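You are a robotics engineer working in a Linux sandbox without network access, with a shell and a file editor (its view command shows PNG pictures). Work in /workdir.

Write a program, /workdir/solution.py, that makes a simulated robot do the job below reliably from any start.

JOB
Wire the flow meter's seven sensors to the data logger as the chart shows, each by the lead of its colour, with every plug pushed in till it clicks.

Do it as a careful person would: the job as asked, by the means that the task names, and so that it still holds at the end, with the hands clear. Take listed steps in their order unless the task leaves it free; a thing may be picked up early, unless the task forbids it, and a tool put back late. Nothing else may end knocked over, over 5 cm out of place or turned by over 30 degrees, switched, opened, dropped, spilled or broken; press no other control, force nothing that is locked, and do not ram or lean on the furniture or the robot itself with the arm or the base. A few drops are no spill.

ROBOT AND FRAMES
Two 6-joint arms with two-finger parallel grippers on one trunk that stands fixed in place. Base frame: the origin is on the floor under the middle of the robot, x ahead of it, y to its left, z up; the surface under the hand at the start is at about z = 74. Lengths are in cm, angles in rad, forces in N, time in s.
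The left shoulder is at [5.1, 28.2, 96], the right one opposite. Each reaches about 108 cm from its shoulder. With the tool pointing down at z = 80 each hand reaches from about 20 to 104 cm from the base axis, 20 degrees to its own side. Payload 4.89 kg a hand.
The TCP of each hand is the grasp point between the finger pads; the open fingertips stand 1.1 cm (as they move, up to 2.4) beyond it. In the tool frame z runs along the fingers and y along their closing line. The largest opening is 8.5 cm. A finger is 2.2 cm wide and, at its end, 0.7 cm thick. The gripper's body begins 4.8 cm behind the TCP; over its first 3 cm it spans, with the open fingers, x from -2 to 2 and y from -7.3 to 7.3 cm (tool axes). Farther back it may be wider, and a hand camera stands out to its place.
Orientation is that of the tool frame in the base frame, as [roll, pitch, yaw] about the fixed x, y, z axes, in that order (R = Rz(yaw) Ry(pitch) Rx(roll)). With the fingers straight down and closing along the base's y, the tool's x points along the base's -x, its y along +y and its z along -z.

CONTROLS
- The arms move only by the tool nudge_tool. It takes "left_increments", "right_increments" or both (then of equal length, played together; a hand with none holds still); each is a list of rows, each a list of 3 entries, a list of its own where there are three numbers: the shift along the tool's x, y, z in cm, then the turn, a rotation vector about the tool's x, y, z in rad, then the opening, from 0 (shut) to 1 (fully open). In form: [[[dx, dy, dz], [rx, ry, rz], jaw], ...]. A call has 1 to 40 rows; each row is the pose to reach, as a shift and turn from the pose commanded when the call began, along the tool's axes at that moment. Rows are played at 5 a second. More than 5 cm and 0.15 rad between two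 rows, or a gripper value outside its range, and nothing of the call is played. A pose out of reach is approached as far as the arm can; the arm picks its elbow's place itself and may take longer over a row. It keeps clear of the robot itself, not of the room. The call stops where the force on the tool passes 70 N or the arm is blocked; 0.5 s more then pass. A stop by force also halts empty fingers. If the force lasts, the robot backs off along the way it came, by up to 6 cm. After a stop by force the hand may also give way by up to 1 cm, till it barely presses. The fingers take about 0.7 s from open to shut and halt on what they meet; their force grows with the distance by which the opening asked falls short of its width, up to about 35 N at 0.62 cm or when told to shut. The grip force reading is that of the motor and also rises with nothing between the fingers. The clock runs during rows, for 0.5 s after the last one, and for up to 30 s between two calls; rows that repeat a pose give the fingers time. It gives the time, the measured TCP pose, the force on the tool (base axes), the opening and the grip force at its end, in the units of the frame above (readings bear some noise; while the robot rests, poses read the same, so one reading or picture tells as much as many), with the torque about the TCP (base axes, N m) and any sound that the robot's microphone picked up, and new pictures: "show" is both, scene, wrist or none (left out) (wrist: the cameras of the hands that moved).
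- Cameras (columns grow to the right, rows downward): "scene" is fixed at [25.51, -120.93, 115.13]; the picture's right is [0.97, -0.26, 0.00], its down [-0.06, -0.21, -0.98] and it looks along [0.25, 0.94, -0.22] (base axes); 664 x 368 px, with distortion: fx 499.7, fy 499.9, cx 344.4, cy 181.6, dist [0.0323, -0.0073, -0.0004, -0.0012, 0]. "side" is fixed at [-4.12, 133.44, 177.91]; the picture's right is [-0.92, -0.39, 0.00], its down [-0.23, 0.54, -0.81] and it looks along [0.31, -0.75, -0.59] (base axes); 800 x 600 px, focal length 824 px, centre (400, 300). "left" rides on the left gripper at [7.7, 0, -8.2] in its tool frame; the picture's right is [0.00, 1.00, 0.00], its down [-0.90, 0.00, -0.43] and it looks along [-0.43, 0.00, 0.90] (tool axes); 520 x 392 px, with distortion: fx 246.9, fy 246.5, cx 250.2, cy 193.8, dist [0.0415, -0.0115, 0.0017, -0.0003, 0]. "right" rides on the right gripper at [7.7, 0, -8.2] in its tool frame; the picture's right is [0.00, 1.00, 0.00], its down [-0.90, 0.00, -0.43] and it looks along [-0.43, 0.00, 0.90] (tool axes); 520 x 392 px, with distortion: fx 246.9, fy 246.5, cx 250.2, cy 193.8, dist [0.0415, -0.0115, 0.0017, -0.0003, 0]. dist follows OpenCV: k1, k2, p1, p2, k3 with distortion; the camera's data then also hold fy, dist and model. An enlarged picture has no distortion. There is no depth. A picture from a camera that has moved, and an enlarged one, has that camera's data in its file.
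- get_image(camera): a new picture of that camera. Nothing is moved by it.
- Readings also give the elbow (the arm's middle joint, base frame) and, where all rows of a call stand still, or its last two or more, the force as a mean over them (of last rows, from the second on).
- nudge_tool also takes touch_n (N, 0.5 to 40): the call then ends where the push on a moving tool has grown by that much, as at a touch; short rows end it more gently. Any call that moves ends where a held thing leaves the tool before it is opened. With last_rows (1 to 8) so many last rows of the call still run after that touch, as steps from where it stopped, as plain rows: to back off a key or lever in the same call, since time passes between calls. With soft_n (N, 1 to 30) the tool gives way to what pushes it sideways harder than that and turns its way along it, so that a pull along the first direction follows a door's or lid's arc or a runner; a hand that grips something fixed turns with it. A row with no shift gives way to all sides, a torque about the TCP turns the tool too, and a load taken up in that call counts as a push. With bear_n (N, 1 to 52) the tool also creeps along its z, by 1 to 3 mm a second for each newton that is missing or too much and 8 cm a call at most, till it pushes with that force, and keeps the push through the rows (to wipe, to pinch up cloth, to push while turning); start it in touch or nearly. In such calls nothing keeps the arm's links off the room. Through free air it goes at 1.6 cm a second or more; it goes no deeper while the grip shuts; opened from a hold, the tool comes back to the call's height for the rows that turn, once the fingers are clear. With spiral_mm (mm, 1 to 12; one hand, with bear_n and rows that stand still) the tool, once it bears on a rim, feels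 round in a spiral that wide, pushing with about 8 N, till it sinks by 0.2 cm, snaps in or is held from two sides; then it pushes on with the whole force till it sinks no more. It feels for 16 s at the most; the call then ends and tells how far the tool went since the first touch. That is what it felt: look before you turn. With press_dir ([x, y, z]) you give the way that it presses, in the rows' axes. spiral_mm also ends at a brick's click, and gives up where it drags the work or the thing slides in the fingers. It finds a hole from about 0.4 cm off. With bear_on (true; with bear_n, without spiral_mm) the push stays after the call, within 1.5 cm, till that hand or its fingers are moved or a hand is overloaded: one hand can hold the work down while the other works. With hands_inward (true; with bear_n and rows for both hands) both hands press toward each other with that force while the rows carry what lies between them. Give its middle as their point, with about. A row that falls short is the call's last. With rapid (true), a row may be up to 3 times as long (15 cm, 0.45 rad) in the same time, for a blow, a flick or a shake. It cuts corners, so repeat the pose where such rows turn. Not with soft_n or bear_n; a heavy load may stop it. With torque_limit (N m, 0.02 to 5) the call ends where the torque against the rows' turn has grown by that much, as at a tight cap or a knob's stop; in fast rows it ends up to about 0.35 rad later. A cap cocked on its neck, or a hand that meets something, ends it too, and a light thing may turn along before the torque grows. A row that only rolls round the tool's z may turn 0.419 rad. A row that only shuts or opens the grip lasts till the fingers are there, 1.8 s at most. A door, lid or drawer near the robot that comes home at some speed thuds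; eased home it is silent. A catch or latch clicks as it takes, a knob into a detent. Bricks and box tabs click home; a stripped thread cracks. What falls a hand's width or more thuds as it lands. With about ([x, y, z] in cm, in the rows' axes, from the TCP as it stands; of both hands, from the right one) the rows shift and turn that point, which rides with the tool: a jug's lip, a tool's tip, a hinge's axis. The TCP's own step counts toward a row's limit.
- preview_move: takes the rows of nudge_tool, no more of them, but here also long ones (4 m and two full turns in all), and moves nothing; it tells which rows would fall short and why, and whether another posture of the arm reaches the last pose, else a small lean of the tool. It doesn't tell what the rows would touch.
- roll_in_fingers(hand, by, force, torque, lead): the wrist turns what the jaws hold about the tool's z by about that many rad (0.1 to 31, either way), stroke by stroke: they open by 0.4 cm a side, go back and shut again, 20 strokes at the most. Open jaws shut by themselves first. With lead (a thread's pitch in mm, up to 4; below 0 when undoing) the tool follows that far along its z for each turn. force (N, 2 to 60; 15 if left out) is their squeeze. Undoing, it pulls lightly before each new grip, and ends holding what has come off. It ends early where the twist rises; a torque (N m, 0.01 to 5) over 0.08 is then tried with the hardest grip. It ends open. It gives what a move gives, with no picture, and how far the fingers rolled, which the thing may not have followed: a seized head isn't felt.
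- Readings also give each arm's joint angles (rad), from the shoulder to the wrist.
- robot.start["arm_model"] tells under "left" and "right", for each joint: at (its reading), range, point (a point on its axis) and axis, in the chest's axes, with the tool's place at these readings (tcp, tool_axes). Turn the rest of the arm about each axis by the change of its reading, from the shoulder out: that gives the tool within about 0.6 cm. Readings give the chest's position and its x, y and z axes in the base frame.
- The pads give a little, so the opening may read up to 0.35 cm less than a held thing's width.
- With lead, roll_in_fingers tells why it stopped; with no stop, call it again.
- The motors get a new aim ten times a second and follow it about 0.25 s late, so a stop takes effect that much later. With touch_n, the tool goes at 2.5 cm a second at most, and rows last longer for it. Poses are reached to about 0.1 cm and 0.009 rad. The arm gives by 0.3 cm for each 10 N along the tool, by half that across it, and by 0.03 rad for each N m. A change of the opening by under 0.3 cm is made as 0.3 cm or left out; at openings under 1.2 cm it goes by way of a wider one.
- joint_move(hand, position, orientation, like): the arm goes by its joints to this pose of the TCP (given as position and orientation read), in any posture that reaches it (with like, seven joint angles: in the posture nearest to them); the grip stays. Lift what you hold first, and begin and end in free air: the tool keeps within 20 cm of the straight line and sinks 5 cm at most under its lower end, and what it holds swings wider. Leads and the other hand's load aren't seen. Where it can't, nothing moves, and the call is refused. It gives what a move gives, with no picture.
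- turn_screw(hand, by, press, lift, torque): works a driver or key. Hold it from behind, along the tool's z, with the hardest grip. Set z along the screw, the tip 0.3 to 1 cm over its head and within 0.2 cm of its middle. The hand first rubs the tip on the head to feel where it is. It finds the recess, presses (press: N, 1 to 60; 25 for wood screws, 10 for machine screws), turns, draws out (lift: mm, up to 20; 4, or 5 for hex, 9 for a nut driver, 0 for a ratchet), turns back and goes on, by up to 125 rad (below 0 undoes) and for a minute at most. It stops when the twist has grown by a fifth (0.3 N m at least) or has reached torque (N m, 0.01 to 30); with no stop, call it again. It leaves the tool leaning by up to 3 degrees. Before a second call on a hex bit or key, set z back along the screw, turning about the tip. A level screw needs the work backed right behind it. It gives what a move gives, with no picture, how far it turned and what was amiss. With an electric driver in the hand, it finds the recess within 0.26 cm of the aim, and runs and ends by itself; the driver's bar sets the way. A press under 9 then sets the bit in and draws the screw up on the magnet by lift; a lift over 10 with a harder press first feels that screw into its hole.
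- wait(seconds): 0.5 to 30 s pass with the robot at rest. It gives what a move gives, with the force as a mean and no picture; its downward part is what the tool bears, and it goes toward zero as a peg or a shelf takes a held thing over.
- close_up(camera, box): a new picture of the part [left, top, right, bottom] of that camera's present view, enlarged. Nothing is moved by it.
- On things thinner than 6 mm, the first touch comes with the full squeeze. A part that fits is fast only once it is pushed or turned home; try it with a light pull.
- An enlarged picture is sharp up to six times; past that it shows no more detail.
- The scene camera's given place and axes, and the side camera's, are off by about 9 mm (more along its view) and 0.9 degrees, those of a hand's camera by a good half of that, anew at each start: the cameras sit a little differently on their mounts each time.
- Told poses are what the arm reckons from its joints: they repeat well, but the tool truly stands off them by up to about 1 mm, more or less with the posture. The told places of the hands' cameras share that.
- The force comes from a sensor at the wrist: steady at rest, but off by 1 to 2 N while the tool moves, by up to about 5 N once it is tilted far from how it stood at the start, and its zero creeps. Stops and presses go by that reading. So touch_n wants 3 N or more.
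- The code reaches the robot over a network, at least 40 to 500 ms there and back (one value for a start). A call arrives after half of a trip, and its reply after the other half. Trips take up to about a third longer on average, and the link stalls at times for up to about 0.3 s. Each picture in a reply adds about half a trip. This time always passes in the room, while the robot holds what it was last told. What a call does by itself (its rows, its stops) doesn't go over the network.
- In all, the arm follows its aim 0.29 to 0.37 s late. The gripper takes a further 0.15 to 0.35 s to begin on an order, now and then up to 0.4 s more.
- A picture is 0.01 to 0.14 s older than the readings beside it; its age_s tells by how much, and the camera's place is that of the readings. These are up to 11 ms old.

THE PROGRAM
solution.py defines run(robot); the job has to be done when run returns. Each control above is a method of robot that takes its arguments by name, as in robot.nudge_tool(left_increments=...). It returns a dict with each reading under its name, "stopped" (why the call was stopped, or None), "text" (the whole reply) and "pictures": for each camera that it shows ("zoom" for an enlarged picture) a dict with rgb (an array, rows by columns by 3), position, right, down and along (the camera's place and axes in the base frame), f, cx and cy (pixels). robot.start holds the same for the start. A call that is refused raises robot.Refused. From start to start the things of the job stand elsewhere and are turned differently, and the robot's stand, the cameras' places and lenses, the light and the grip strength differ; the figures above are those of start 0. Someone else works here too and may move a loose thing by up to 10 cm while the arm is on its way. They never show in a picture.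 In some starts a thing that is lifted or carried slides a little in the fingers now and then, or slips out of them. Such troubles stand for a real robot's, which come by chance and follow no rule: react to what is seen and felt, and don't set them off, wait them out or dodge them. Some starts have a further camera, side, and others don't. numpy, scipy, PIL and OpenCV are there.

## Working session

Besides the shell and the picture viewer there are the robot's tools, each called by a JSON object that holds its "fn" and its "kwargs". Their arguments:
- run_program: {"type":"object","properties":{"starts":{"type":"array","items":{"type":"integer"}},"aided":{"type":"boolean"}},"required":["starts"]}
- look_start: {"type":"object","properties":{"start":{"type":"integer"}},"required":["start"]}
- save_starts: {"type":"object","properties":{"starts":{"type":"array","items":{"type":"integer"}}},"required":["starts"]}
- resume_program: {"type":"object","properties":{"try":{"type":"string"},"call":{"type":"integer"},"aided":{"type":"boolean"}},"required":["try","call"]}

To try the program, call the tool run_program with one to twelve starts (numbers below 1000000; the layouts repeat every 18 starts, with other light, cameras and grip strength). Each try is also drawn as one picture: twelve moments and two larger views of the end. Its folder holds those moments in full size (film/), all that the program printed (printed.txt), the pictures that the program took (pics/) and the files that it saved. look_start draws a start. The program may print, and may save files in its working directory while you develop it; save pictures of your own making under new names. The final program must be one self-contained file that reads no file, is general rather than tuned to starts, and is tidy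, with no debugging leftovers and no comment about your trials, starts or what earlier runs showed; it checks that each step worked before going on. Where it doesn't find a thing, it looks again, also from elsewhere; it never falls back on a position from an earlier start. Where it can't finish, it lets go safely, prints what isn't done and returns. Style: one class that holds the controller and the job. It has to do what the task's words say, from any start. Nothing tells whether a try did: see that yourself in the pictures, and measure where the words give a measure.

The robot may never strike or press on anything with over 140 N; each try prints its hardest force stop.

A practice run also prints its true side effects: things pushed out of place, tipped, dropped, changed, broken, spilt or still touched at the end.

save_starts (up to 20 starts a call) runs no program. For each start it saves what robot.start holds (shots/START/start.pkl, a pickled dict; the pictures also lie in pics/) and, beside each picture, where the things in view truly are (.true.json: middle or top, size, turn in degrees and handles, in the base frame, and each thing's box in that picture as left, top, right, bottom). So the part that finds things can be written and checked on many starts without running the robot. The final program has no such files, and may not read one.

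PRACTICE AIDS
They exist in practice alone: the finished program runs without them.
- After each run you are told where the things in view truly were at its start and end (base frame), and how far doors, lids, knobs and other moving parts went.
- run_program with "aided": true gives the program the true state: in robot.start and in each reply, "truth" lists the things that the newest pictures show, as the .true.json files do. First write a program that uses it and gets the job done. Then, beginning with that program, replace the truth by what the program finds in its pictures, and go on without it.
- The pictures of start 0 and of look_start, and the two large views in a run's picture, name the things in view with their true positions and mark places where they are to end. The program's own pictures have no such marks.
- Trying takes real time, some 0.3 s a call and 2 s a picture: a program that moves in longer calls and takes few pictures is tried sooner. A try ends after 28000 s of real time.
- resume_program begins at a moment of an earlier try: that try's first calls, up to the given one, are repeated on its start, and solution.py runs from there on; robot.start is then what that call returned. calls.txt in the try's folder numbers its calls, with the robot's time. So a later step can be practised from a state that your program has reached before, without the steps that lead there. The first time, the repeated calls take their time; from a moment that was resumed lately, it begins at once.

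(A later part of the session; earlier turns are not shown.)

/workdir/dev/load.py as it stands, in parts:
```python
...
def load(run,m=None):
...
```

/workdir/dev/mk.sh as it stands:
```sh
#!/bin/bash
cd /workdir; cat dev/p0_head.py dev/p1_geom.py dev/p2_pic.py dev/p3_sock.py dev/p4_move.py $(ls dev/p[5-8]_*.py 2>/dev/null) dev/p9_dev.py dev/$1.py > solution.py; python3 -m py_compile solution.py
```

{"fn": "run_program", "kwargs": {"starts": [105,106,107,108,109,110,111,112,113,114,115,116]}}

```text
start 105: the program ran to its end; ended at 768 s after 283 calls; force stops 0; side effects: none; picture: runs/021_start105/film.png
truly, at the start (base frame, cm): red lead middle [50.9, -14.5, 74.2]; red plug middle [49.9, 17.5, 74.7], turned -178.0 degrees; red plug middle [52.0, -46.4, 74.7], turned 2.0 degrees; yellow lead middle [63.1, -0.2, 74.3]; yellow plug middle [67.5, 31.1, 74.7], turned 174.0 degrees; yellow plug middle [59.1, -31.4, 74.7], turned 4.0 degrees; blue lead middle [69.2, -23.0, 74.2]; blue plug middle [68.5, 9.0, 74.7], turned -179.0 degrees; blue plug middle [69.9, -55.0, 74.7], turned 1.0 degrees; green lead middle [57.4, -14.0, 74.2]; green plug middle [57.4, 18.0, 74.7], turned -180.0 degrees; green plug middle [57.4, -46.0, 74.7], turned 0.0 degrees; white lead middle [66.0, -8.0, 74.2]; white plug middle [65.6, 24.0, 74.8], turned -179.0 degrees; white plug middle [65.8, -40.0, 74.7], turned 0.0 degrees; purple lead middle [55.1, -7.1, 74.2]
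truly, at the end (base frame, cm): red lead middle [57.7, 0.8, 75.3]; red plug middle [71.0, 21.5, 77.6], turned 93.0 degrees; red plug middle [71.0, -19.7, 77.6], turned 93.0 degrees; yellow lead middle [59.0, -4.5, 75.3]; yellow plug middle [71.0, 17.0, 77.6], turned 93.0 degrees; yellow plug middle [71.0, -27.5, 77.6], turned 93.0 degrees; blue lead middle [66.0, -6.1, 75.4]; blue plug middle [71.0, 12.5, 77.6], turned 93.0 degrees; blue plug middle [71.0, -15.8, 77.6], turned 92.0 degrees; green lead middle [58.4, -14.2, 75.2]; green plug middle [71.0, 8.0, 77.6], turned 94.0 degrees; green plug middle [71.0, -35.3, 77.6], turned 93.0 degrees; white lead middle [65.1, -8.7, 75.1]; white plug middle [71.0, 3.5, 77.6], turned 90.0 degrees; white plug middle [71.0, -23.6, 77.6], turned -90.0 degrees; purple lead middle [58.0, -21.3, 75.2]
All seven plugs have clicked home in the flow meter.
All seven plugs have clicked home in the data logger.

start 106: the program ran to its end; ended at 1017 s after 358 calls; force stops 1, the hardest at 194 N; side effects: none; picture: runs/021_start106/film.png
truly, at the start (base frame, cm): red lead middle [61.5, -19.4, 74.2]; red plug middle [62.0, 12.2, 74.7], turned -179.0 degrees; red plug middle [64.7, -50.9, 74.7], turned 2.0 degrees; yellow lead middle [71.0, 1.7, 74.2]; yellow plug middle [71.8, 33.6, 74.7], turned 179.0 degrees; yellow plug middle [70.6, -30.3, 74.7], turned -1.0 degrees; blue lead middle [78.1, -20.2, 74.2]; blue plug middle [81.2, 11.4, 74.7], turned 162.0 degrees; blue plug middle [78.1, -52.2, 74.7], turned 0.0 degrees; green lead middle [66.0, -12.1, 74.2]; green plug middle [67.4, 19.8, 74.7], turned 177.0 degrees; green plug middle [66.0, -44.0, 74.7], turned 7.0 degrees; white lead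 middle [76.6, -0.7, 74.2]; white plug middle [77.4, 31.3, 74.7], turned 178.0 degrees; white plug middle [75.8, -32.7, 74.7], turned -2.0 degrees; purple lead middle [63.3, -2.6, 74.3]
truly, at the end (base frame, cm): red lead middle [67.7, 5.8, 75.4]; red plug middle [81.0, 26.5, 77.6], turned 93.0 degrees; red plug middle [81.0, -14.7, 77.6], turned 92.0 degrees; yellow lead middle [69.7, 0.3, 75.0]; yellow plug middle [81.0, 22.0, 77.6], turned 93.0 degrees; yellow plug middle [81.0, -22.5, 77.6], turned 92.0 degrees; blue lead middle [68.8, -1.3, 75.2]; blue plug middle [81.0, 17.5, 77.6], turned 93.0 degrees; blue plug middle [81.0, -10.8, 77.6], turned 93.0 degrees; green lead middle [68.4, -9.2, 75.2]; green plug middle [81.0, 13.0, 77.6], turned 94.0 degrees; green plug middle [81.0, -30.3, 77.6], turned 92.0 degrees; white lead middle [75.8, -5.9, 75.4]; white plug middle [81.0, 8.6, 77.6], turned 91.0 degrees; white plug middle [81.0, -18.6, 77.5], turned -94.0 degrees; purple lead middle [68.3, -15.7, 75.2]
All seven plugs have clicked home in the flow meter.
All seven plugs have clicked home in the data logger.

start 107: the program ran to its end; ended at 1028 s after 348 calls; force stops 0; side effects: none; picture: runs/021_start107/film.png
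truly, at the start (base frame, cm): red lead middle [54.3, -10.7, 74.2]; red plug middle [52.3, 21.3, 74.7], turned -177.0 degrees; red plug middle [56.3, -42.6, 74.7], turned 3.0 degrees; yellow lead middle [59.4, 3.3, 74.2]; yellow plug middle [58.9, 35.3, 74.7], turned -179.0 degrees; yellow plug middle [60.0, -28.6, 74.7], turned 1.0 degrees; blue lead middle [72.6, -17.4, 74.3]; blue plug middle [67.7, 14.2, 74.7], turned -170.0 degrees; blue plug middle [76.3, -49.2, 74.7], turned 7.0 degrees; green lead middle [69.4, 7.7, 74.2]; green plug middle [70.0, 39.1, 74.7], turned 180.0 degrees; green plug middle [70.0, -23.5, 74.7], turned 10.0 degrees; white lead middle [64.2, 5.0, 74.2]; white plug middle [63.0, 37.0, 74.7], turned -178.0 degrees; white plug middle [65.3, -26.9, 74.7], turned 2.0 degrees; purple lead middle [52.0, -1.2, 74.2]
truly, at the end (base frame, cm): red lead middle [59.8, 8.2, 75.4]; red plug middle [71.0, 31.5, 77.6], turned 93.0 degrees; red plug middle [71.0, -9.8, 77.6], turned 93.0 degrees; yellow lead middle [58.9, 4.1, 75.0]; yellow plug middle [71.0, 27.0, 77.6], turned 93.0 degrees; yellow plug middle [71.0, -17.5, 77.6], turned 91.0 degrees; blue lead middle [64.4, -0.2, 75.8]; blue plug middle [70.9, 22.5, 77.6], turned 91.0 degrees; blue plug middle [71.0, -5.9, 77.6], turned 92.0 degrees; green lead middle [65.3, -0.7, 75.2]; green plug middle [71.0, 18.0, 77.6], turned 92.0 degrees; green plug middle [71.0, -25.3, 77.6], turned -91.0 degrees; white lead middle [61.5, -2.6, 75.2]; white plug middle [71.0, 13.5, 77.6], turned 93.0 degrees; white plug middle [71.0, -13.7, 77.6], turned 93.0 degrees; purple lead middle [57.8, -12.1, 75.2]
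All seven plugs have clicked home in the flow meter.
All seven plugs have clicked home in the data logger.

start 108: the program ran to its end; ended at 909 s after 322 calls; force stops 0; side effects: none; picture: runs/021_start108/film.png
truly, at the start (base frame, cm): red lead middle [45.5, -1.7, 74.2]; red plug middle [45.6, 30.3, 74.7], turned 180.0 degrees; red plug middle [45.4, -33.7, 74.7], turned 0.0 degrees; yellow lead middle [54.3, 7.6, 74.2]; yellow plug middle [54.8, 39.6, 74.7], turned 179.0 degrees; yellow plug middle [53.9, -24.4, 74.7], turned -1.0 degrees; blue lead middle [62.8, -6.4, 74.2]; blue plug middle [63.5, 25.6, 74.7], turned 179.0 degrees; blue plug middle [62.2, -38.3, 74.7], turned -1.0 degrees; green lead middle [52.0, 0.7, 74.2]; green plug middle [52.0, 32.7, 74.7], turned -180.0 degrees; green plug middle [52.1, -31.2, 74.7], turned 0.0 degrees; white lead middle [60.8, 7.0, 74.2]; white plug middle [60.8, 39.0, 74.7], turned 180.0 degrees; white plug middle [60.8, -25.0, 74.7], turned 0.0 degrees; purple lead middle [50.4, 8.7, 74.2]
truly, at the end (base frame, cm): red lead middle [52.7, 15.8, 75.4]; red plug middle [66.0, 36.5, 77.6], turned 91.0 degrees; red plug middle [66.0, -4.7, 77.6], turned 91.0 degrees; yellow lead middle [54.1, 9.6, 75.2]; yellow plug middle [66.0, 32.0, 77.6], turned 92.0 degrees; yellow plug middle [66.0, -12.5, 77.6], turned 91.0 degrees; blue lead middle [54.8, 7.6, 75.3]; blue plug middle [66.0, 27.5, 77.6], turned 92.0 degrees; blue plug middle [66.0, -0.8, 77.6], turned 93.0 degrees; green lead middle [53.7, 2.5, 75.2]; green plug middle [66.0, 23.0, 77.6], turned 92.0 degrees; green plug middle [66.0, -20.3, 77.6], turned 91.0 degrees; white lead middle [53.9, 1.3, 75.2]; white plug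 middle [66.0, 18.5, 77.6], turned 91.0 degrees; white plug middle [65.9, -8.6, 77.7], turned 84.0 degrees; purple lead middle [53.3, -5.3, 75.5]
All seven plugs have clicked home in the flow meter.
All seven plugs have clicked home in the data logger.

start 109: the program ran to its end; ended at 749 s after 289 calls; force stops 0; side effects: none; picture: runs/021_start109/film.png
truly, at the start (base frame, cm): red lead middle [39.0, -20.4, 74.2]; red plug middle [40.2, 11.5, 74.7], turned 180.0 degrees; red plug middle [39.9, -52.1, 74.7], turned 5.0 degrees; yellow lead middle [61.1, 1.2, 74.2]; yellow plug middle [60.0, 33.2, 74.7], turned -175.0 degrees; yellow plug middle [61.7, -30.7, 74.7], turned 2.0 degrees; blue lead middle [60.0, -7.5, 74.2]; blue plug middle [58.7, 24.5, 74.7], turned -177.0 degrees; blue plug middle [60.8, -39.4, 74.7], turned 1.0 degrees; green lead middle [48.1, -7.3, 74.2]; green plug middle [47.7, 24.7, 74.7], turned -179.0 degrees; green plug middle [48.5, -39.3, 74.7], turned 0.0 degrees; white lead middle [55.4, -1.4, 74.2]; white plug middle [55.3, 30.6, 74.7], turned -180.0 degrees; white plug middle [55.5, -33.4, 74.7], turned 0.0 degrees; purple lead middle [42.3, -12.6, 74.2]
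truly, at the end (base frame, cm): red lead middle [47.7, 6.0, 75.4]; red plug middle [61.0, 26.5, 77.6], turned 94.0 degrees; red plug middle [61.0, -14.7, 77.6], turned 94.0 degrees; yellow lead middle [53.1, 1.3, 75.0]; yellow plug middle [61.0, 22.0, 77.6], turned 93.0 degrees; yellow plug middle [61.0, -22.5, 77.6], turned 93.0 degrees; blue lead middle [51.6, 4.5, 75.1]; blue plug middle [61.0, 17.5, 77.6], turned 94.0 degrees; blue plug middle [61.0, -10.9, 77.6], turned 92.0 degrees; green lead middle [48.2, -8.2, 75.5]; green plug middle [61.0, 13.0, 77.6], turned 94.0 degrees; green plug middle [61.0, -30.3, 77.6], turned 92.0 degrees; white lead middle [48.0, -4.4, 75.1]; white plug middle [61.0, 8.5, 77.6], turned 93.0 degrees; white plug middle [61.0, -18.6, 77.6], turned 92.0 degrees; purple lead middle [48.0, -16.2, 75.5]
All seven plugs have clicked home in the flow meter.
All seven plugs have clicked home in the data logger.

start 110: the program ran to its end; ended at 830 s after 325 calls; force stops 0; side effects: none; picture: runs/021_start110/film.png
truly, at the start (base frame, cm): red lead middle [61.9, -9.3, 74.2]; red plug middle [60.8, 22.6, 74.7], turned -178.0 degrees; red plug middle [62.9, -41.3, 74.7], turned 2.0 degrees; yellow lead middle [70.1, -2.6, 74.2]; yellow plug middle [69.3, 29.4, 74.7], turned -179.0 degrees; yellow plug middle [71.0, -34.5, 74.7], turned 1.0 degrees; blue lead middle [78.9, -10.1, 74.2]; blue plug middle [79.0, 21.8, 74.7], turned 180.0 degrees; blue plug middle [78.9, -42.1, 74.7], turned 0.0 degrees; green lead middle [67.4, -9.0, 74.2]; green plug middle [67.4, 23.0, 74.7], turned -180.0 degrees; green plug middle [67.4, -41.0, 74.7], turned 0.0 degrees; white lead middle [76.4, -2.0, 74.2];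 white plug middle [77.1, 30.0, 74.7], turned 178.0 degrees; white plug middle [75.6, -33.9, 74.7], turned -2.0 degrees; purple lead middle [63.3, -1.5, 74.2]
truly, at the end (base frame, cm): red lead middle [67.7, 5.9, 75.3]; red plug middle [80.9, 26.5, 77.6], turned 94.0 degrees; red plug middle [81.0, -14.7, 77.6], turned 93.0 degrees; yellow lead middle [70.0, -1.7, 75.1]; yellow plug middle [81.0, 22.0, 77.6], turned 93.0 degrees; yellow plug middle [81.0, -22.5, 77.6], turned 93.0 degrees; blue lead middle [75.1, 2.9, 75.0]; blue plug middle [80.9, 17.5, 77.6], turned 92.0 degrees; blue plug middle [81.0, -10.8, 77.6], turned 93.0 degrees; green lead middle [68.5, -7.9, 75.1]; green plug middle [81.0, 13.0, 77.6], turned 93.0 degrees; green plug middle [81.0, -30.3, 77.6], turned 92.0 degrees; white lead middle [73.5, -4.6, 75.0]; white plug middle [81.0, 8.6, 77.6], turned 92.0 degrees; white plug middle [81.0, -18.6, 77.6], turned 93.0 degrees; purple lead middle [68.0, -17.6, 75.3]
All seven plugs have clicked home in the flow meter.
All seven plugs have clicked home in the data logger.

start 111: the program ran to its end; ended at 846 s after 325 calls; force stops 0; side effects: none; picture: runs/021_start111/film.png
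truly, at the start (base frame, cm): red lead middle [61.9, -1.7, 74.2]; red plug middle [62.5, 30.3, 74.7], turned 179.0 degrees; red plug middle [61.3, -33.7, 74.7], turned -1.0 degrees; yellow lead middle [75.4, 14.3, 74.3]; yellow plug middle [69.1, 45.5, 74.7], turned -168.0 degrees; yellow plug middle [81.6, -16.5, 74.7], turned -7.0 degrees; blue lead middle [79.3, 0.6, 74.2]; blue plug middle [79.5, 32.3, 74.7], turned 172.0 degrees; blue plug middle [80.5, -30.9, 74.7], turned 13.0 degrees; green lead middle [68.7, 6.6, 74.2]; green plug middle [68.1, 38.5, 74.7], turned -179.0 degrees; green plug middle [69.4, -25.4, 74.7], turned 1.0 degrees; white lead middle [76.4, 6.6, 74.3]; white plug middle [77.3, 38.5, 74.7], turned 178.0 degrees; white plug middle [76.4, -25.2, 74.7], turned -1.0 degrees; purple lead middle [64.2, 8.4, 74.2]
truly, at the end (base frame, cm): red lead middle [68.1, 14.3, 75.5]; red plug middle [81.0, 36.5, 77.6], turned 93.0 degrees; red plug middle [81.0, -4.7, 77.6], turned 91.0 degrees; yellow lead middle [71.3, 11.9, 75.0]; yellow plug middle [81.0, 32.0, 77.6], turned 91.0 degrees; yellow plug middle [81.0, -12.5, 77.6], turned 91.0 degrees; blue lead middle [73.0, 11.0, 75.2]; blue plug middle [81.0, 27.5, 77.6], turned 90.0 degrees; blue plug middle [81.0, -0.9, 77.6], turned 91.0 degrees; green lead middle [68.2, 2.1, 75.4]; green plug middle [81.0, 23.0, 77.6], turned 91.0 degrees; green plug middle [81.0, -20.3, 77.6], turned 91.0 degrees; white lead middle [68.9, 4.6, 75.2]; white plug middle [81.0, 18.5, 77.6], turned 93.0 degrees; white plug middle [81.0, -8.6, 77.6], turned 88.0 degrees; purple lead middle [68.3, -5.8, 75.2]
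All seven plugs have clicked home in the flow meter.
All seven plugs have clicked home in the data logger.

start 112: the program ran to its end; ended at 812 s after 325 calls; force stops 0; side effects: none; picture: runs/021_start112/film.png
truly, at the start (base frame, cm): red lead middle [46.2, -4.5, 74.2]; red plug middle [44.7, 27.4, 74.7], turned -177.0 degrees; red plug middle [47.8, -36.5, 74.7], turned 3.0 degrees; yellow lead middle [59.9, 13.1, 74.3]; yellow plug middle [54.1, 44.5, 74.7], turned -171.0 degrees; yellow plug middle [64.8, -18.4, 74.7], turned 5.0 degrees; blue lead middle [66.0, -3.1, 74.2]; blue plug middle [65.1, 28.8, 74.7], turned -178.0 degrees; blue plug middle [66.9, -35.1, 74.7], turned 2.0 degrees; green lead middle [52.4, 1.0, 74.2]; green plug middle [52.4, 33.0, 74.7], turned -180.0 degrees; green plug middle [52.4, -31.0, 74.7], turned 0.0 degrees; white lead middle [60.7, 9.5, 74.3]; white plug middle [61.7, 40.9, 74.7], turned 180.0 degrees; white plug middle [60.1, -21.8, 74.7], turned 9.0 degrees; purple lead middle [50.1, 10.0, 74.2]
truly, at the end (base frame, cm): red lead middle [52.7, 15.3, 75.3]; red plug middle [65.9, 36.5, 77.6], turned 93.0 degrees; red plug middle [66.0, -4.7, 77.6], turned 94.0 degrees; yellow lead middle [56.8, 11.5, 75.1]; yellow plug middle [65.9, 32.0, 77.6], turned 93.0 degrees; yellow plug middle [66.0, -12.5, 77.6], turned -93.0 degrees; blue lead middle [60.8, 6.7, 75.4]; blue plug middle [65.9, 27.5, 77.6], turned 93.0 degrees; blue plug middle [66.0, -0.8, 77.6], turned 91.0 degrees; green lead middle [53.6, 0.8, 75.1]; green plug middle [65.9, 23.0, 77.6], turned 93.0 degrees; green plug middle [66.0, -20.3, 77.6], turned 93.0 degrees; white lead middle [57.2, 4.0, 75.3]; white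 plug middle [66.0, 18.6, 77.6], turned 89.0 degrees; white plug middle [66.0, -8.6, 77.6], turned -92.0 degrees; purple lead middle [52.9, -6.8, 75.1]
All seven plugs have clicked home in the flow meter.
All seven plugs have clicked home in the data logger.

start 113: the program ran to its end; ended at 776 s after 283 calls; force stops 0; side effects: none; picture: runs/021_start113/film.png
truly, at the start (base frame, cm): red lead middle [56.6, -8.6, 74.2]; red plug middle [55.0, 23.2, 74.7], turned -168.0 degrees; red plug middle [56.1, -40.6, 74.7], turned -1.0 degrees; yellow lead middle [63.7, 4.7, 74.2]; yellow plug middle [63.4, 36.6, 74.7], turned -179.0 degrees; yellow plug middle [64.1, -27.3, 74.7], turned 0.0 degrees; blue lead middle [74.2, -7.7, 74.2]; blue plug middle [72.9, 24.3, 74.7], turned -178.0 degrees; blue plug middle [75.6, -39.6, 74.7], turned 2.0 degrees; green lead middle [62.1, -4.7, 74.2]; green plug middle [62.1, 27.3, 74.7], turned 180.0 degrees; green plug middle [62.0, -36.7, 74.7], turned -1.0 degrees; white lead middle [70.4, 2.1, 74.2]; white plug middle [70.6, 34.1, 74.7], turned 179.0 degrees; white plug middle [70.1, -29.9, 74.7], turned -1.0 degrees; purple lead middle [58.1, -1.8, 74.2]
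truly, at the end (base frame, cm): red lead middle [62.6, 10.9, 75.3]; red plug middle [75.9, 31.5, 77.6], turned 93.0 degrees; red plug middle [76.0, -9.7, 77.6], turned 90.0 degrees; yellow lead middle [64.5, 4.3, 75.1]; yellow plug middle [75.9, 27.0, 77.6], turned 93.0 degrees; yellow plug middle [76.0, -17.5, 77.6], turned 93.0 degrees; blue lead middle [68.6, 8.7, 75.2]; blue plug middle [76.0, 22.5, 77.6], turned 93.0 degrees; blue plug middle [76.0, -5.8, 77.6], turned 92.0 degrees; green lead middle [63.5, -3.5, 75.1]; green plug middle [76.0, 18.0, 77.6], turned 93.0 degrees; green plug middle [76.0, -25.3, 77.6], turned 93.0 degrees; white lead middle [68.3, 0.5, 75.1]; white plug middle [76.0, 13.5, 77.6], turned 92.0 degrees; white plug middle [76.0, -13.6, 77.6], turned 93.0 degrees; purple lead middle [63.0, -12.6, 75.3]
All seven plugs have clicked home in the flow meter.
All seven plugs have clicked home in the data logger.

start 114: the program ran to its end; ended at 861 s after 338 calls; force stops 0; side effects: none; picture: runs/021_start114/film.png
truly, at the start (base frame, cm): red lead middle [51.8, -12.8, 74.2]; red plug middle [51.9, 19.2, 74.7], turned 180.0 degrees; red plug middle [51.8, -44.7, 74.7], turned -1.0 degrees; yellow lead middle [60.2, -3.0, 74.2]; yellow plug middle [60.2, 29.0, 74.7], turned -180.0 degrees; yellow plug middle [60.2, -35.0, 74.7], turned 0.0 degrees; blue lead middle [68.8, -12.0, 74.3]; blue plug middle [65.5, 19.3, 74.8], turned -163.0 degrees; blue plug middle [68.0, -43.9, 74.7], turned -1.0 degrees; green lead middle [57.2, -9.3, 74.2]; green plug middle [57.6, 22.7, 74.7], turned 179.0 degrees; green plug middle [56.8, -41.3, 74.7], turned -1.0 degrees; white lead middle [66.9, -4.3, 74.2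]; white plug middle [68.6, 27.4, 74.7], turned -179.0 degrees; white plug middle [66.7, -36.1, 74.7], turned -2.0 degrees; purple lead middle [54.3, -2.5, 74.2]
truly, at the end (base frame, cm): red lead middle [57.7, 5.9, 75.3]; red plug middle [71.0, 26.5, 77.6], turned 93.0 degrees; red plug middle [71.0, -14.7, 77.6], turned 93.0 degrees; yellow lead middle [59.4, -1.4, 75.1]; yellow plug middle [71.0, 22.0, 77.6], turned 93.0 degrees; yellow plug middle [71.0, -22.5, 77.6], turned 93.0 degrees; blue lead middle [63.8, 1.8, 75.4]; blue plug middle [71.0, 17.5, 77.6], turned 92.0 degrees; blue plug middle [71.0, -10.9, 77.6], turned 93.0 degrees; green lead middle [58.6, -9.3, 75.2]; green plug middle [71.0, 13.0, 77.6], turned 93.0 degrees; green plug middle [71.0, -30.3, 77.6], turned 93.0 degrees; white lead middle [65.0, -6.2, 75.3]; white plug middle [71.0, 8.5, 77.6], turned 91.0 degrees; white plug middle [71.0, -18.7, 77.6], turned -92.0 degrees; purple lead middle [57.9, -17.0, 75.2]
All seven plugs have clicked home in the flow meter.
All seven plugs have clicked home in the data logger.

start 115: the program ran to its end; ended at 780 s after 317 calls; force stops 0; side effects: none; picture: runs/021_start115/film.png
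truly, at the start (base frame, cm): red lead middle [56.5, -11.6, 74.2]; red plug middle [54.8, 20.4, 74.7], turned -177.0 degrees; red plug middle [58.1, -43.5, 74.7], turned 3.0 degrees; yellow lead middle [68.4, 4.3, 74.2]; yellow plug middle [72.4, 35.6, 74.7], turned -172.0 degrees; yellow plug middle [68.2, -26.6, 74.7], turned 23.0 degrees; blue lead middle [73.5, -10.5, 74.2]; blue plug middle [73.3, 21.4, 74.7], turned 180.0 degrees; blue plug middle [74.2, -42.1, 74.7], turned 9.0 degrees; green lead middle [63.7, -8.4, 74.2]; green plug middle [64.1, 23.6, 74.7], turned 175.0 degrees; green plug middle [64.5, -40.3, 74.7], turned 1.0 degrees; white lead middle [71.5, -1.2, 74.4]; white plug middle [67.5, 30.5, 74.7], turned 179.0 degrees; white plug middle [76.0, -32.7, 74.7], turned -1.0 degrees; purple lead middle [61.1, 2.1, 74.2]
truly, at the end (base frame, cm): red lead middle [62.7, 5.9, 75.4]; red plug middle [76.0, 26.5, 77.6], turned 92.0 degrees; red plug middle [76.0, -14.7, 77.6], turned 90.0 degrees; yellow lead middle [64.0, 1.2, 75.1]; yellow plug middle [76.0, 22.0, 77.6], turned 92.0 degrees; yellow plug middle [76.0, -22.5, 77.6], turned 92.0 degrees; blue lead middle [66.2, 1.9, 75.1]; blue plug middle [76.0, 17.5, 77.6], turned 90.0 degrees; blue plug middle [76.0, -10.8, 77.6], turned 90.0 degrees; green lead middle [63.9, -8.3, 75.3]; green plug middle [76.0, 13.0, 77.6], turned 93.0 degrees; green plug middle [76.0, -30.3, 77.6], turned 91.0 degrees; white lead middle [67.4, -3.7, 75.2]; white plug middle [76.0, 8.5, 77.6], turned 92.0 degrees; white plug middle [76.0, -18.6, 77.6], turned 93.0 degrees; purple lead middle [63.0, -16.4, 75.3]
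All seven plugs have clicked home in the flow meter.
All seven plugs have clicked home in the data logger.

start 116: the program ran to its end; ended at 923 s after 360 calls; force stops 0; side effects: none; picture: runs/021_start116/film.png
truly, at the start (base frame, cm): red lead middle [49.9, -15.7, 74.2]; red plug middle [46.3, 16.0, 74.7], turned -173.0 degrees; red plug middle [52.6, -47.5, 74.7], turned 5.0 degrees; yellow lead middle [54.5, -2.0, 74.2]; yellow plug middle [54.6, 30.0, 74.7], turned -180.0 degrees; yellow plug middle [54.6, -33.9, 74.7], turned 0.0 degrees; blue lead middle [61.8, -15.9, 74.3]; blue plug middle [66.3, 15.3, 74.7], turned 154.0 degrees; blue plug middle [60.3, -47.7, 74.7], turned -4.0 degrees; green lead middle [50.2, -12.9, 74.4]; green plug middle [51.5, 18.1, 74.7], turned -167.0 degrees; green plug middle [48.3, -43.7, 74.7], turned 12.0 degrees; white lead middle [64.7, -4.3, 74.2]; white plug middle [62.5, 27.2, 74.7], turned 168.0 degrees; white plug middle [66.2, -36.1, 74.7], turned 3.0 degrees; purple lead middle [51.5, 0.8, 74.4]
truly, at the end (base frame, cm): red lead middle [53.1, 5.3, 75.1]; red plug middle [65.9, 26.5, 77.5], turned 94.0 degrees; red plug middle [66.0, -14.7, 77.6], turned 91.0 degrees; yellow lead middle [54.6, -1.1, 75.1]; yellow plug middle [66.0, 22.0, 77.6], turned 91.0 degrees; yellow plug middle [66.0, -22.5, 77.6], turned 91.0 degrees; blue lead middle [58.9, 0.7, 75.5]; blue plug middle [66.0, 17.5, 77.6], turned 92.0 degrees; blue plug middle [66.0, -10.8, 77.7], turned 86.0 degrees; green lead middle [53.4, -9.4, 75.4]; green plug middle [66.0, 13.0, 77.6], turned 91.0 degrees; green plug middle [66.0, -30.3, 77.6], turned -90.0 degrees; white lead middle [58.5, -8.0, 75.4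]; white plug middle [66.0, 8.5, 77.6], turned 91.0 degrees; white plug middle [65.9, -18.6, 77.7], turned 84.0 degrees; purple lead middle [54.3, -16.8, 75.4]
All seven plugs have clicked home in the flow meter.
All seven plugs have clicked home in the data logger.
```

```bash
cd /workdir/runs/021_start106; ls; grep -v -E "s (nudge_tool|get_image|close_up)$" calls.txt | head; head -3 calls.txt; ls pics | head -5; ls film; cat pics/$(ls pics | grep json | sed -n 30p) | head -30
```

```text
calls.txt
film
film.png
pics
printed.txt
solution.py
1 5.5 s nudge_tool
2 7.8 s nudge_tool
3 8.1 s get_image
000_left.json
000_left.png
000_right.json
000_right.png
000_scene.json
00_0s.png
01_35s.png
02_76s.png
03_104s.png
04_159s.png
05_229s.png
06_327s.png
07_453s.png
08_643s.png
09_758s.png
10_889s.png
11_1017s.png
{"position": [69.13, 8.51, 86.46], "right": [-0.0042, 1.0, 0.001], "down": [0.8168, 0.0028, 0.577], "along": [0.577, 0.0032, -0.8168], "f": 888.8, "cx": 298.0, "cy": 11.1, "age_s": 0.046}
```

View /workdir/runs/021_start106/film.png

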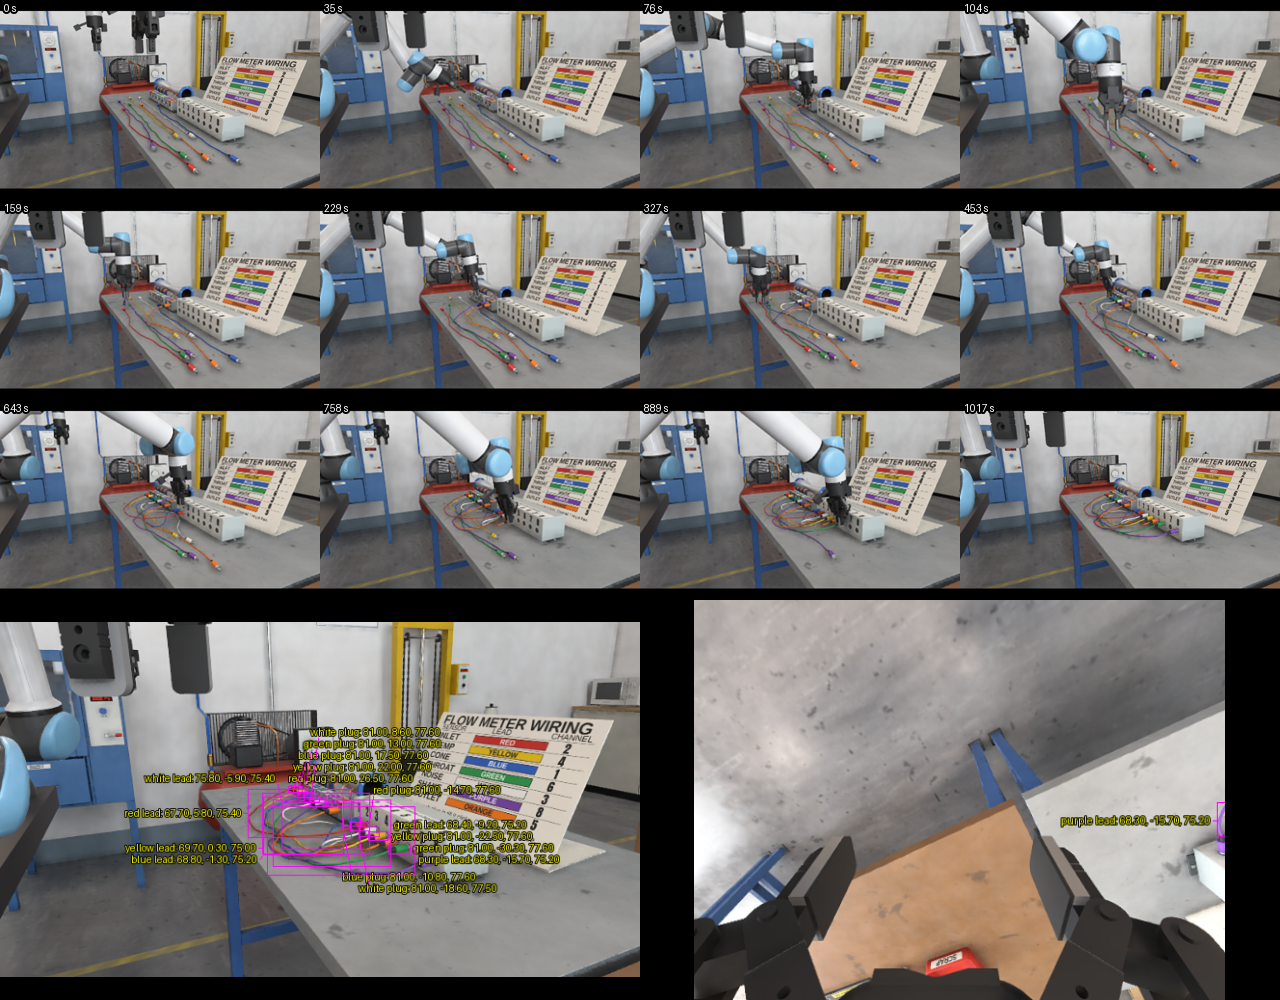

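```bash
cd /workdir/dev; cp ../solution.py final_021.py; ./mk.sh x3; cd ../runs/021_start106; python3 - <<'E'
import json,glob,os
T={int(l.split()[0]):float(l.split()[1]) for l in open('calls.txt')}
L=[l.split() for l in open('calls.txt')]
prev=0; line=''
for n,t,_,k in L:
    t=float(t)
    line+=f"{t-prev:.1f} " if k=='nudge_tool' else f"[{n}{k[0]} t{t:.0f}]\n"; prev=t
print(line)
E
```

```text
5.5 2.3 [3g t8]
2.1 [5g t10]
2.5 [7g t13]
2.6 [9g t16]
2.8 [11g t19]
[12c t20]
4.4 5.4 [15g t30]
2.2 [17g t32]
2.5 [19g t35]
2.5 [21g t38]
3.0 [23g t41]
5.4 [25g t47]
4.5 1.6 8.9 4.6 [30c t67]
2.0 2.4 2.4 2.3 2.4 2.4 2.0 1.5 3.8 [40g t88]
5.1 4.6 [43g t98]
5.6 [45g t104]
4.6 1.6 9.0 2.4 1.5 2.2 3.8 5.2 [54g t135]
5.9 [56g t141]
9.3 1.6 1.4 5.8 5.0 1.6 2.1 5.0 [65g t173]
5.2 [67g t178]
4.6 1.8 9.0 7.3 [72c t202]
1.8 2.4 2.4 2.3 2.4 2.4 1.6 1.7 3.8 [82g t223]
4.0 2.6 [85g t229]
4.4 2.5 9.1 2.2 2.5 1.6 2.1 3.0 [94g t257]
5.5 [96g t263]
4.4 1.6 9.0 6.1 [101c t284]
2.0 2.5 2.4 2.3 2.4 2.0 1.8 3.4 [110g t303]
5.5 [112g t309]
4.6 1.6 7.9 2.2 1.5 2.2 4.8 [120g t334]
5.0 [122g t339]
4.5 1.6 8.9 3.4 [127c t358]
1.9 2.5 2.3 2.4 2.4 1.7 1.6 3.2 [136g t376]
4.5 [138g t381]
4.6 1.6 9.0 3.8 [143c t400]
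1.8 2.7 2.3 2.4 2.4 1.9 1.8 3.2 [152g t419]
5.1 [154g t424]
4.6 1.6 8.9 3.4 [159c t443]
2.0 2.5 2.4 2.3 2.4 1.6 1.8 2.9 [168g t462]
5.3 [170g t467]
4.6 1.7 9.0 5.0 [175c t488]
1.8 2.4 2.4 2.4 2.3 2.4 1.6 1.7 4.6 4.7 [186g t514]
4.6 [188g t519]
4.5 1.6 8.9 7.2 [193c t542]
5.3 2.4 1.6 2.1 3.8 [199g t557]
4.7 [201g t562]
4.7 1.5 8.4 [205c t577]
2.0 2.5 2.3 2.4 2.4 2.3 2.0 1.8 4.0 [215g t599]
5.5 [217g t605]
4.6 1.6 8.9 7.6 [222c t628]
1.8 2.7 2.3 2.4 2.4 2.0 1.7 3.5 [231g t647]
5.8 [233g t653]
4.5 1.8 8.9 5.2 [238c t674]
1.8 2.2 2.4 11.2 2.4 2.4 2.3 2.0 1.8 3.6 [249g t706]
5.6 [251g t712]
4.4 2.5 1.5 2.0 4.8 [257g t727]
5.7 [259g t733]
4.8 1.5 9.0 9.0 [264c t758]
2.0 2.4 2.4 2.3 2.4 2.4 1.9 1.8 3.2 [274g t779]
5.7 [276g t785]
4.7 1.5 9.0 3.0 [281c t804]
2.1 2.5 2.4 2.4 2.3 2.2 1.8 3.4 [290g t823]
5.2 [292g t828]
5.8 1.6 4.2 3.6 1.6 2.1 4.8 [300g t852]
5.7 [302g t858]
4.6 1.6 8.9 5.6 [307c t879]
1.8 2.7 2.4 2.3 2.4 2.0 1.8 3.2 [316g t898]
5.7 [318g t904]
4.6 1.6 9.0 3.7 [323c t924]
1.9 2.5 2.3 2.4 2.4 2.3 1.8 1.8 3.4 [333g t945]
3.4 3.2 1.5 2.4 2.4 2.0 1.7 4.8 5.7 [343g t972]
3.5 3.4 1.6 2.3 2.4 1.6 1.7 5.5 5.1 [353g t999]
5.0 5.8 [356g t1010]
4.6 1.4 
```

{"fn": "run_program", "kwargs": {"starts": [106]}}

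```text
start 106: the program ran to its end; ended at 960 s after 344 calls; force stops 0; side effects: none; picture: runs/022_start106/film.png
truly, at the start (base frame, cm): red lead middle [61.5, -19.4, 74.2]; red plug middle [62.0, 12.2, 74.7], turned -179.0 degrees; red plug middle [64.7, -50.9, 74.7], turned 2.0 degrees; yellow lead middle [71.0, 1.7, 74.2]; yellow plug middle [71.8, 33.6, 74.7], turned 179.0 degrees; yellow plug middle [70.6, -30.3, 74.7], turned -1.0 degrees; blue lead middle [78.1, -20.2, 74.2]; blue plug middle [81.2, 11.4, 74.7], turned 162.0 degrees; blue plug middle [78.1, -52.2, 74.7], turned 0.0 degrees; green lead middle [66.0, -12.1, 74.2]; green plug middle [67.4, 19.8, 74.7], turned 177.0 degrees; green plug middle [66.0, -44.0, 74.7], turned 7.0 degrees; white lead middle [76.6, -0.7, 74.2]; white plug middle [77.4, 31.3, 74.7], turned 178.0 degrees; white plug middle [75.8, -32.7, 74.7], turned -2.0 degrees; purple lead middle [63.3, -2.6, 74.3]
truly, at the end (base frame, cm): red lead middle [67.6, 6.0, 75.4]; red plug middle [80.9, 26.5, 77.6], turned 94.0 degrees; red plug middle [81.0, -14.7, 77.6], turned 91.0 degrees; yellow lead middle [69.4, -0.1, 75.2]; yellow plug middle [81.0, 22.0, 77.6], turned 93.0 degrees; yellow plug middle [81.0, -22.5, 77.6], turned 92.0 degrees; blue lead middle [68.6, -0.3, 75.3]; blue plug middle [81.0, 17.5, 77.6], turned 93.0 degrees; blue plug middle [81.0, -10.9, 77.6], turned 93.0 degrees; green lead middle [68.4, -9.3, 75.2]; green plug middle [81.0, 13.0, 77.6], turned 94.0 degrees; green plug middle [81.0, -30.3, 77.6], turned 92.0 degrees; white lead middle [75.7, -5.5, 75.2]; white plug middle [81.0, 8.6, 77.6], turned 91.0 degrees; white plug middle [81.0, -18.6, 77.5],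 turned -93.0 degrees; purple lead middle [70.2, -15.5, 75.6]
los+ lpf~ lpc> lpf+ lbe] lwf+ lrf] lgs- lgs+ lbf+ lyf+ lrf+ rbf+ rrf+ rws+ rys+ rof+ rgf+ rpe> rpf+ !rw 0.18 All seven plugs have clicked home in the flow meter.
All seven plugs have clicked home in the data logger.
```

```bash
cd /workdir; cat > solution.py <<'E'
def run(robot):
    print(robot.start["text"][:1500])
E
```

```text
(no output)
```

{"fn": "resume_program", "kwargs": {"try": "021_start106", "call": 253}}

```text
start 106: the program ran to its end; ended at 719 s after 0 calls; force stops 1, the hardest at 194 N; side effects: flow yellow lead b is still touched; picture: runs/023_start106/film.png
truly, at the start (base frame, cm): red lead middle [61.5, -19.4, 74.2]; red plug middle [62.0, 12.2, 74.7], turned -179.0 degrees; red plug middle [64.7, -50.9, 74.7], turned 2.0 degrees; yellow lead middle [71.0, 1.7, 74.2]; yellow plug middle [71.8, 33.6, 74.7], turned 179.0 degrees; yellow plug middle [70.6, -30.3, 74.7], turned -1.0 degrees; blue lead middle [78.1, -20.2, 74.2]; blue plug middle [81.2, 11.4, 74.7], turned 162.0 degrees; blue plug middle [78.1, -52.2, 74.7], turned 0.0 degrees; green lead middle [66.0, -12.1, 74.2]; green plug middle [67.4, 19.8, 74.7], turned 177.0 degrees; green plug middle [66.0, -44.0, 74.7], turned 7.0 degrees; white lead middle [76.6, -0.7, 74.2]; white plug middle [77.4, 31.3, 74.7], turned 178.0 degrees; white plug middle [75.8, -32.7, 74.7], turned -2.0 degrees; purple lead middle [63.3, -2.6, 74.3]
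truly, at the end (base frame, cm): red lead middle [67.7, 5.9, 75.3]; red plug middle [81.0, 26.5, 77.6], turned 93.0 degrees; red plug middle [81.0, -14.7, 77.6], turned 93.0 degrees; yellow lead middle [69.9, 0.8, 74.7]; yellow plug middle [81.0, 22.0, 77.6], turned 93.0 degrees; yellow plug middle [70.3, -30.2, 74.7], turned 1.0 degrees; blue lead middle [69.8, -2.6, 75.2]; blue plug middle [81.0, 17.5, 77.6], turned 93.0 degrees; blue plug middle [81.0, -10.8, 77.6], turned 93.0 degrees; green lead middle [67.1, -11.5, 74.7]; green plug middle [81.0, 13.0, 77.6], turned 93.0 degrees; green plug middle [65.8, -42.7, 74.7], turned 8.0 degrees; white lead middle [75.9, -6.2, 75.6]; white plug middle [81.0, 8.6, 77.6], turned 92.0 degrees; white plug middle [80.9, -18.6, 77.5], turned -97.0 degrees; purple lead middle [66.2, -15.5, 74.7]
time_s: 718.8
left_position: [38.12, 72.0, 108.14]
left_orientation: [-3.141, 0.0, -2.646]
left_ft_force: [-0.6, -0.2, -0.1]
left_mean force: [-0.71, 0.34, -0.05]
left_wrist_torque: [0.01, -0.08, -0.02]
left_gripper_width: 8.53
left_grasp_force: 0.2
left_joint angles: [-1.061, -0.164, 0.0, 1.878, 1.716, 1.571, -0.565]
left_elbow: [3.2, 35.6, 137.91]
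right_position: [70.73, -29.37, 77.91]
right_orientation: [3.141, 0.078, 1.639]
right_ft_force: [0.6, 0.9, 5.8]
right_mean force: [0.24, -0.19, 2.97]
right_wrist_torque: [0.13, 0.11, -0.03]
right_gripper_width: 0.0
right_grasp_force: 25.3
right_joint angles: [0.017, 0.675, 0.0, 1.662, 2.34, 1.649, 1.52]
right_elbow: [32.6, -40.81, 129.18]
right joints allow a turn about the tool's z of: [1.396, -4.538]
chest position: [-0.02, 0.02, 96.01]
chest axes: [[1.0, 0.0, 0.0001], [0.0, 1.0, -0.0001], [-0.0001, 0.0001, 1.0]]
stops so far: 1, the hardest at 194 N
stopped in row 1 (right hand): the force on the tool passed its limit at 194 N (the readings are from after the stop); the commanded pose is now the measured one
```

{"fn": "resume_program", "kwargs": {"try": "021_start106", "call": 252}}

```text
start 106: the program ran to its end; ended at 716 s after 0 calls; force stops 0; side effects: flow orange lead is still touched; picture: runs/024_start106/film.png
truly, at the start (base frame, cm): red lead middle [61.5, -19.4, 74.2]; red plug middle [62.0, 12.2, 74.7], turned -179.0 degrees; red plug middle [64.7, -50.9, 74.7], turned 2.0 degrees; yellow lead middle [71.0, 1.7, 74.2]; yellow plug middle [71.8, 33.6, 74.7], turned 179.0 degrees; yellow plug middle [70.6, -30.3, 74.7], turned -1.0 degrees; blue lead middle [78.1, -20.2, 74.2]; blue plug middle [81.2, 11.4, 74.7], turned 162.0 degrees; blue plug middle [78.1, -52.2, 74.7], turned 0.0 degrees; green lead middle [66.0, -12.1, 74.2]; green plug middle [67.4, 19.8, 74.7], turned 177.0 degrees; green plug middle [66.0, -44.0, 74.7], turned 7.0 degrees; white lead middle [76.6, -0.7, 74.2]; white plug middle [77.4, 31.3, 74.7], turned 178.0 degrees; white plug middle [75.8, -32.7, 74.7], turned -2.0 degrees; purple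 lead middle [63.3, -2.6, 74.3]
truly, at the end (base frame, cm): red lead middle [67.7, 5.9, 75.3]; red plug middle [81.0, 26.5, 77.6], turned 93.0 degrees; red plug middle [81.0, -14.7, 77.6], turned 93.0 degrees; yellow lead middle [69.9, 1.0, 74.7]; yellow plug middle [81.0, 22.0, 77.6], turned 93.0 degrees; yellow plug middle [70.5, -29.8, 74.7], turned 4.0 degrees; blue lead middle [69.9, -2.6, 75.2]; blue plug middle [81.0, 17.5, 77.6], turned 93.0 degrees; blue plug middle [81.0, -10.8, 77.6], turned 93.0 degrees; green lead middle [67.2, -11.5, 74.6]; green plug middle [81.0, 13.0, 77.6], turned 93.0 degrees; green plug middle [65.8, -42.8, 74.7], turned 8.0 degrees; white lead middle [75.9, -6.3, 75.6]; white plug middle [81.0, 8.6, 77.6], turned 92.0 degrees; white plug middle [80.9, -18.6, 77.5], turned -97.0 degrees; purple lead middle [66.2, -15.5, 74.7]
time_s: 716.3
left_position: [38.13, 72.0, 108.14]
left_orientation: [-3.141, 0.0, -2.646]
left_ft_force: [-0.8, 0.3, 0.3]
left_wrist_torque: [-0.06, -0.13, -0.01]
left_gripper_width: 8.53
left_grasp_force: 0.0
left_joint angles: [-1.061, -0.164, 0.0, 1.878, 1.716, 1.571, -0.565]
left_elbow: [3.2, 35.59, 137.88]
right_position: [70.59, -29.47, 77.0]
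right_orientation: [-3.138, 0.082, 1.639]
right_ft_force: [0.2, -0.1, 0.0]
right_wrist_torque: [0.05, 0.05, 0.01]
right_gripper_width: 2.24
right_grasp_force: 0.2
right_joint angles: [0.017, 0.689, 0.0, 1.665, 2.356, 1.653, 1.52]
right_elbow: [33.02, -40.8, 128.8]
right joints allow a turn about the tool's z of: [1.396, -4.538]
chest position: [-0.01, 0.01, 96.01]
chest axes: [[1.0, 0.0, 0.0], [0.0, 1.0, 0.0], [0.0, 0.0, 1.0]]
```

```bash
cd /workdir/runs/021_start106/pics; ls | grep png | awk -F_ '$1>=270 && $1<=300' | tr '\n' ' '; python3 - <<'E'
import glob,json,cv2,numpy as np
fs=sorted(glob.glob('*_right.json'))
sel=[f for f in fs if abs(json.load(open(f))['position'][1]+30)<14 and json.load(open(f))['position'][2]<93]
for f in sel: print(f,json.load(open(f))['position'])
E
```

```text
277_right.png 279_right.png 284_zoom.png 296_right.png 298_right.png 009_right.json [59.3, -25.28, 82.69]
061_right.json [62.06, -25.03, 89.19]
230_right.json [70.23, -30.23, 89.04]
261_right.json [62.87, -21.0, 89.99]
279_right.json [72.37, -27.29, 89.9]
298_right.json [70.18, -21.16, 89.92]
307_right.json [72.59, -42.77, 89.11]
325_right.json [70.21, -20.68, 89.09]
342_right.json [64.78, -31.71, 92.79]
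353_right.json [63.37, -30.63, 89.16]
370_right.json [69.76, -35.18, 89.17]
```

```bash
cd /workdir/runs/021_start106/pics; python3 - <<'E'
import cv2,numpy as np,glob
print(sorted(glob.glob('*.png'))[-42:])
ims=[cv2.imread(f)[::-1,::-1] for f in ('298_right.png','325_right.png')]
import os
f=sorted(glob.glob('/workdir/runs/024_start106/film/*'));print(f)
cv2.imwrite('/workdir/dev/show.png',cv2.resize(np.hstack(ims),None,fx=1.6,fy=1.6,interpolation=cv2.INTER_CUBIC))
E
```

```text
['162_zoom.png', '172_left.png', '174_left.png', '180_zoom.png', '190_left.png', '192_left.png', '198_zoom.png', '208_left.png', '210_left.png', '216_zoom.png', '228_right.png', '230_right.png', '236_zoom.png', '242_right.png', '244_right.png', '249_zoom.png', '259_right.png', '261_right.png', '267_zoom.png', '277_right.png', '279_right.png', '284_zoom.png', '296_right.png', '298_right.png', '305_right.png', '307_right.png', '313_zoom.png', '323_right.png', '325_right.png', '331_zoom.png', '340_right.png', '342_right.png', '351_right.png', '353_right.png', '358_zoom.png', '368_right.png', '370_right.png', '375_zoom.png', '386_right.png', '396_left.png', '407_right.png', '410_left.png']
['/workdir/runs/024_start106/film/00_0s.png', '/workdir/runs/024_start106/film/01_24s.png', '/workdir/runs/024_start106/film/02_62s.png', '/workdir/runs/024_start106/film/03_88s.png', '/workdir/runs/024_start106/film/04_119s.png', '/workdir/runs/024_start106/film/05_159s.png', '/workdir/runs/024_start106/film/06_229s.png', '/workdir/runs/024_start106/film/07_294s.png', '/workdir/runs/024_start106/film/08_365s.png', '/workdir/runs/024_start106/film/09_453s.png', '/workdir/runs/024_start106/film/10_643s.png', '/workdir/runs/024_start106/film/11_716s.png']
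```

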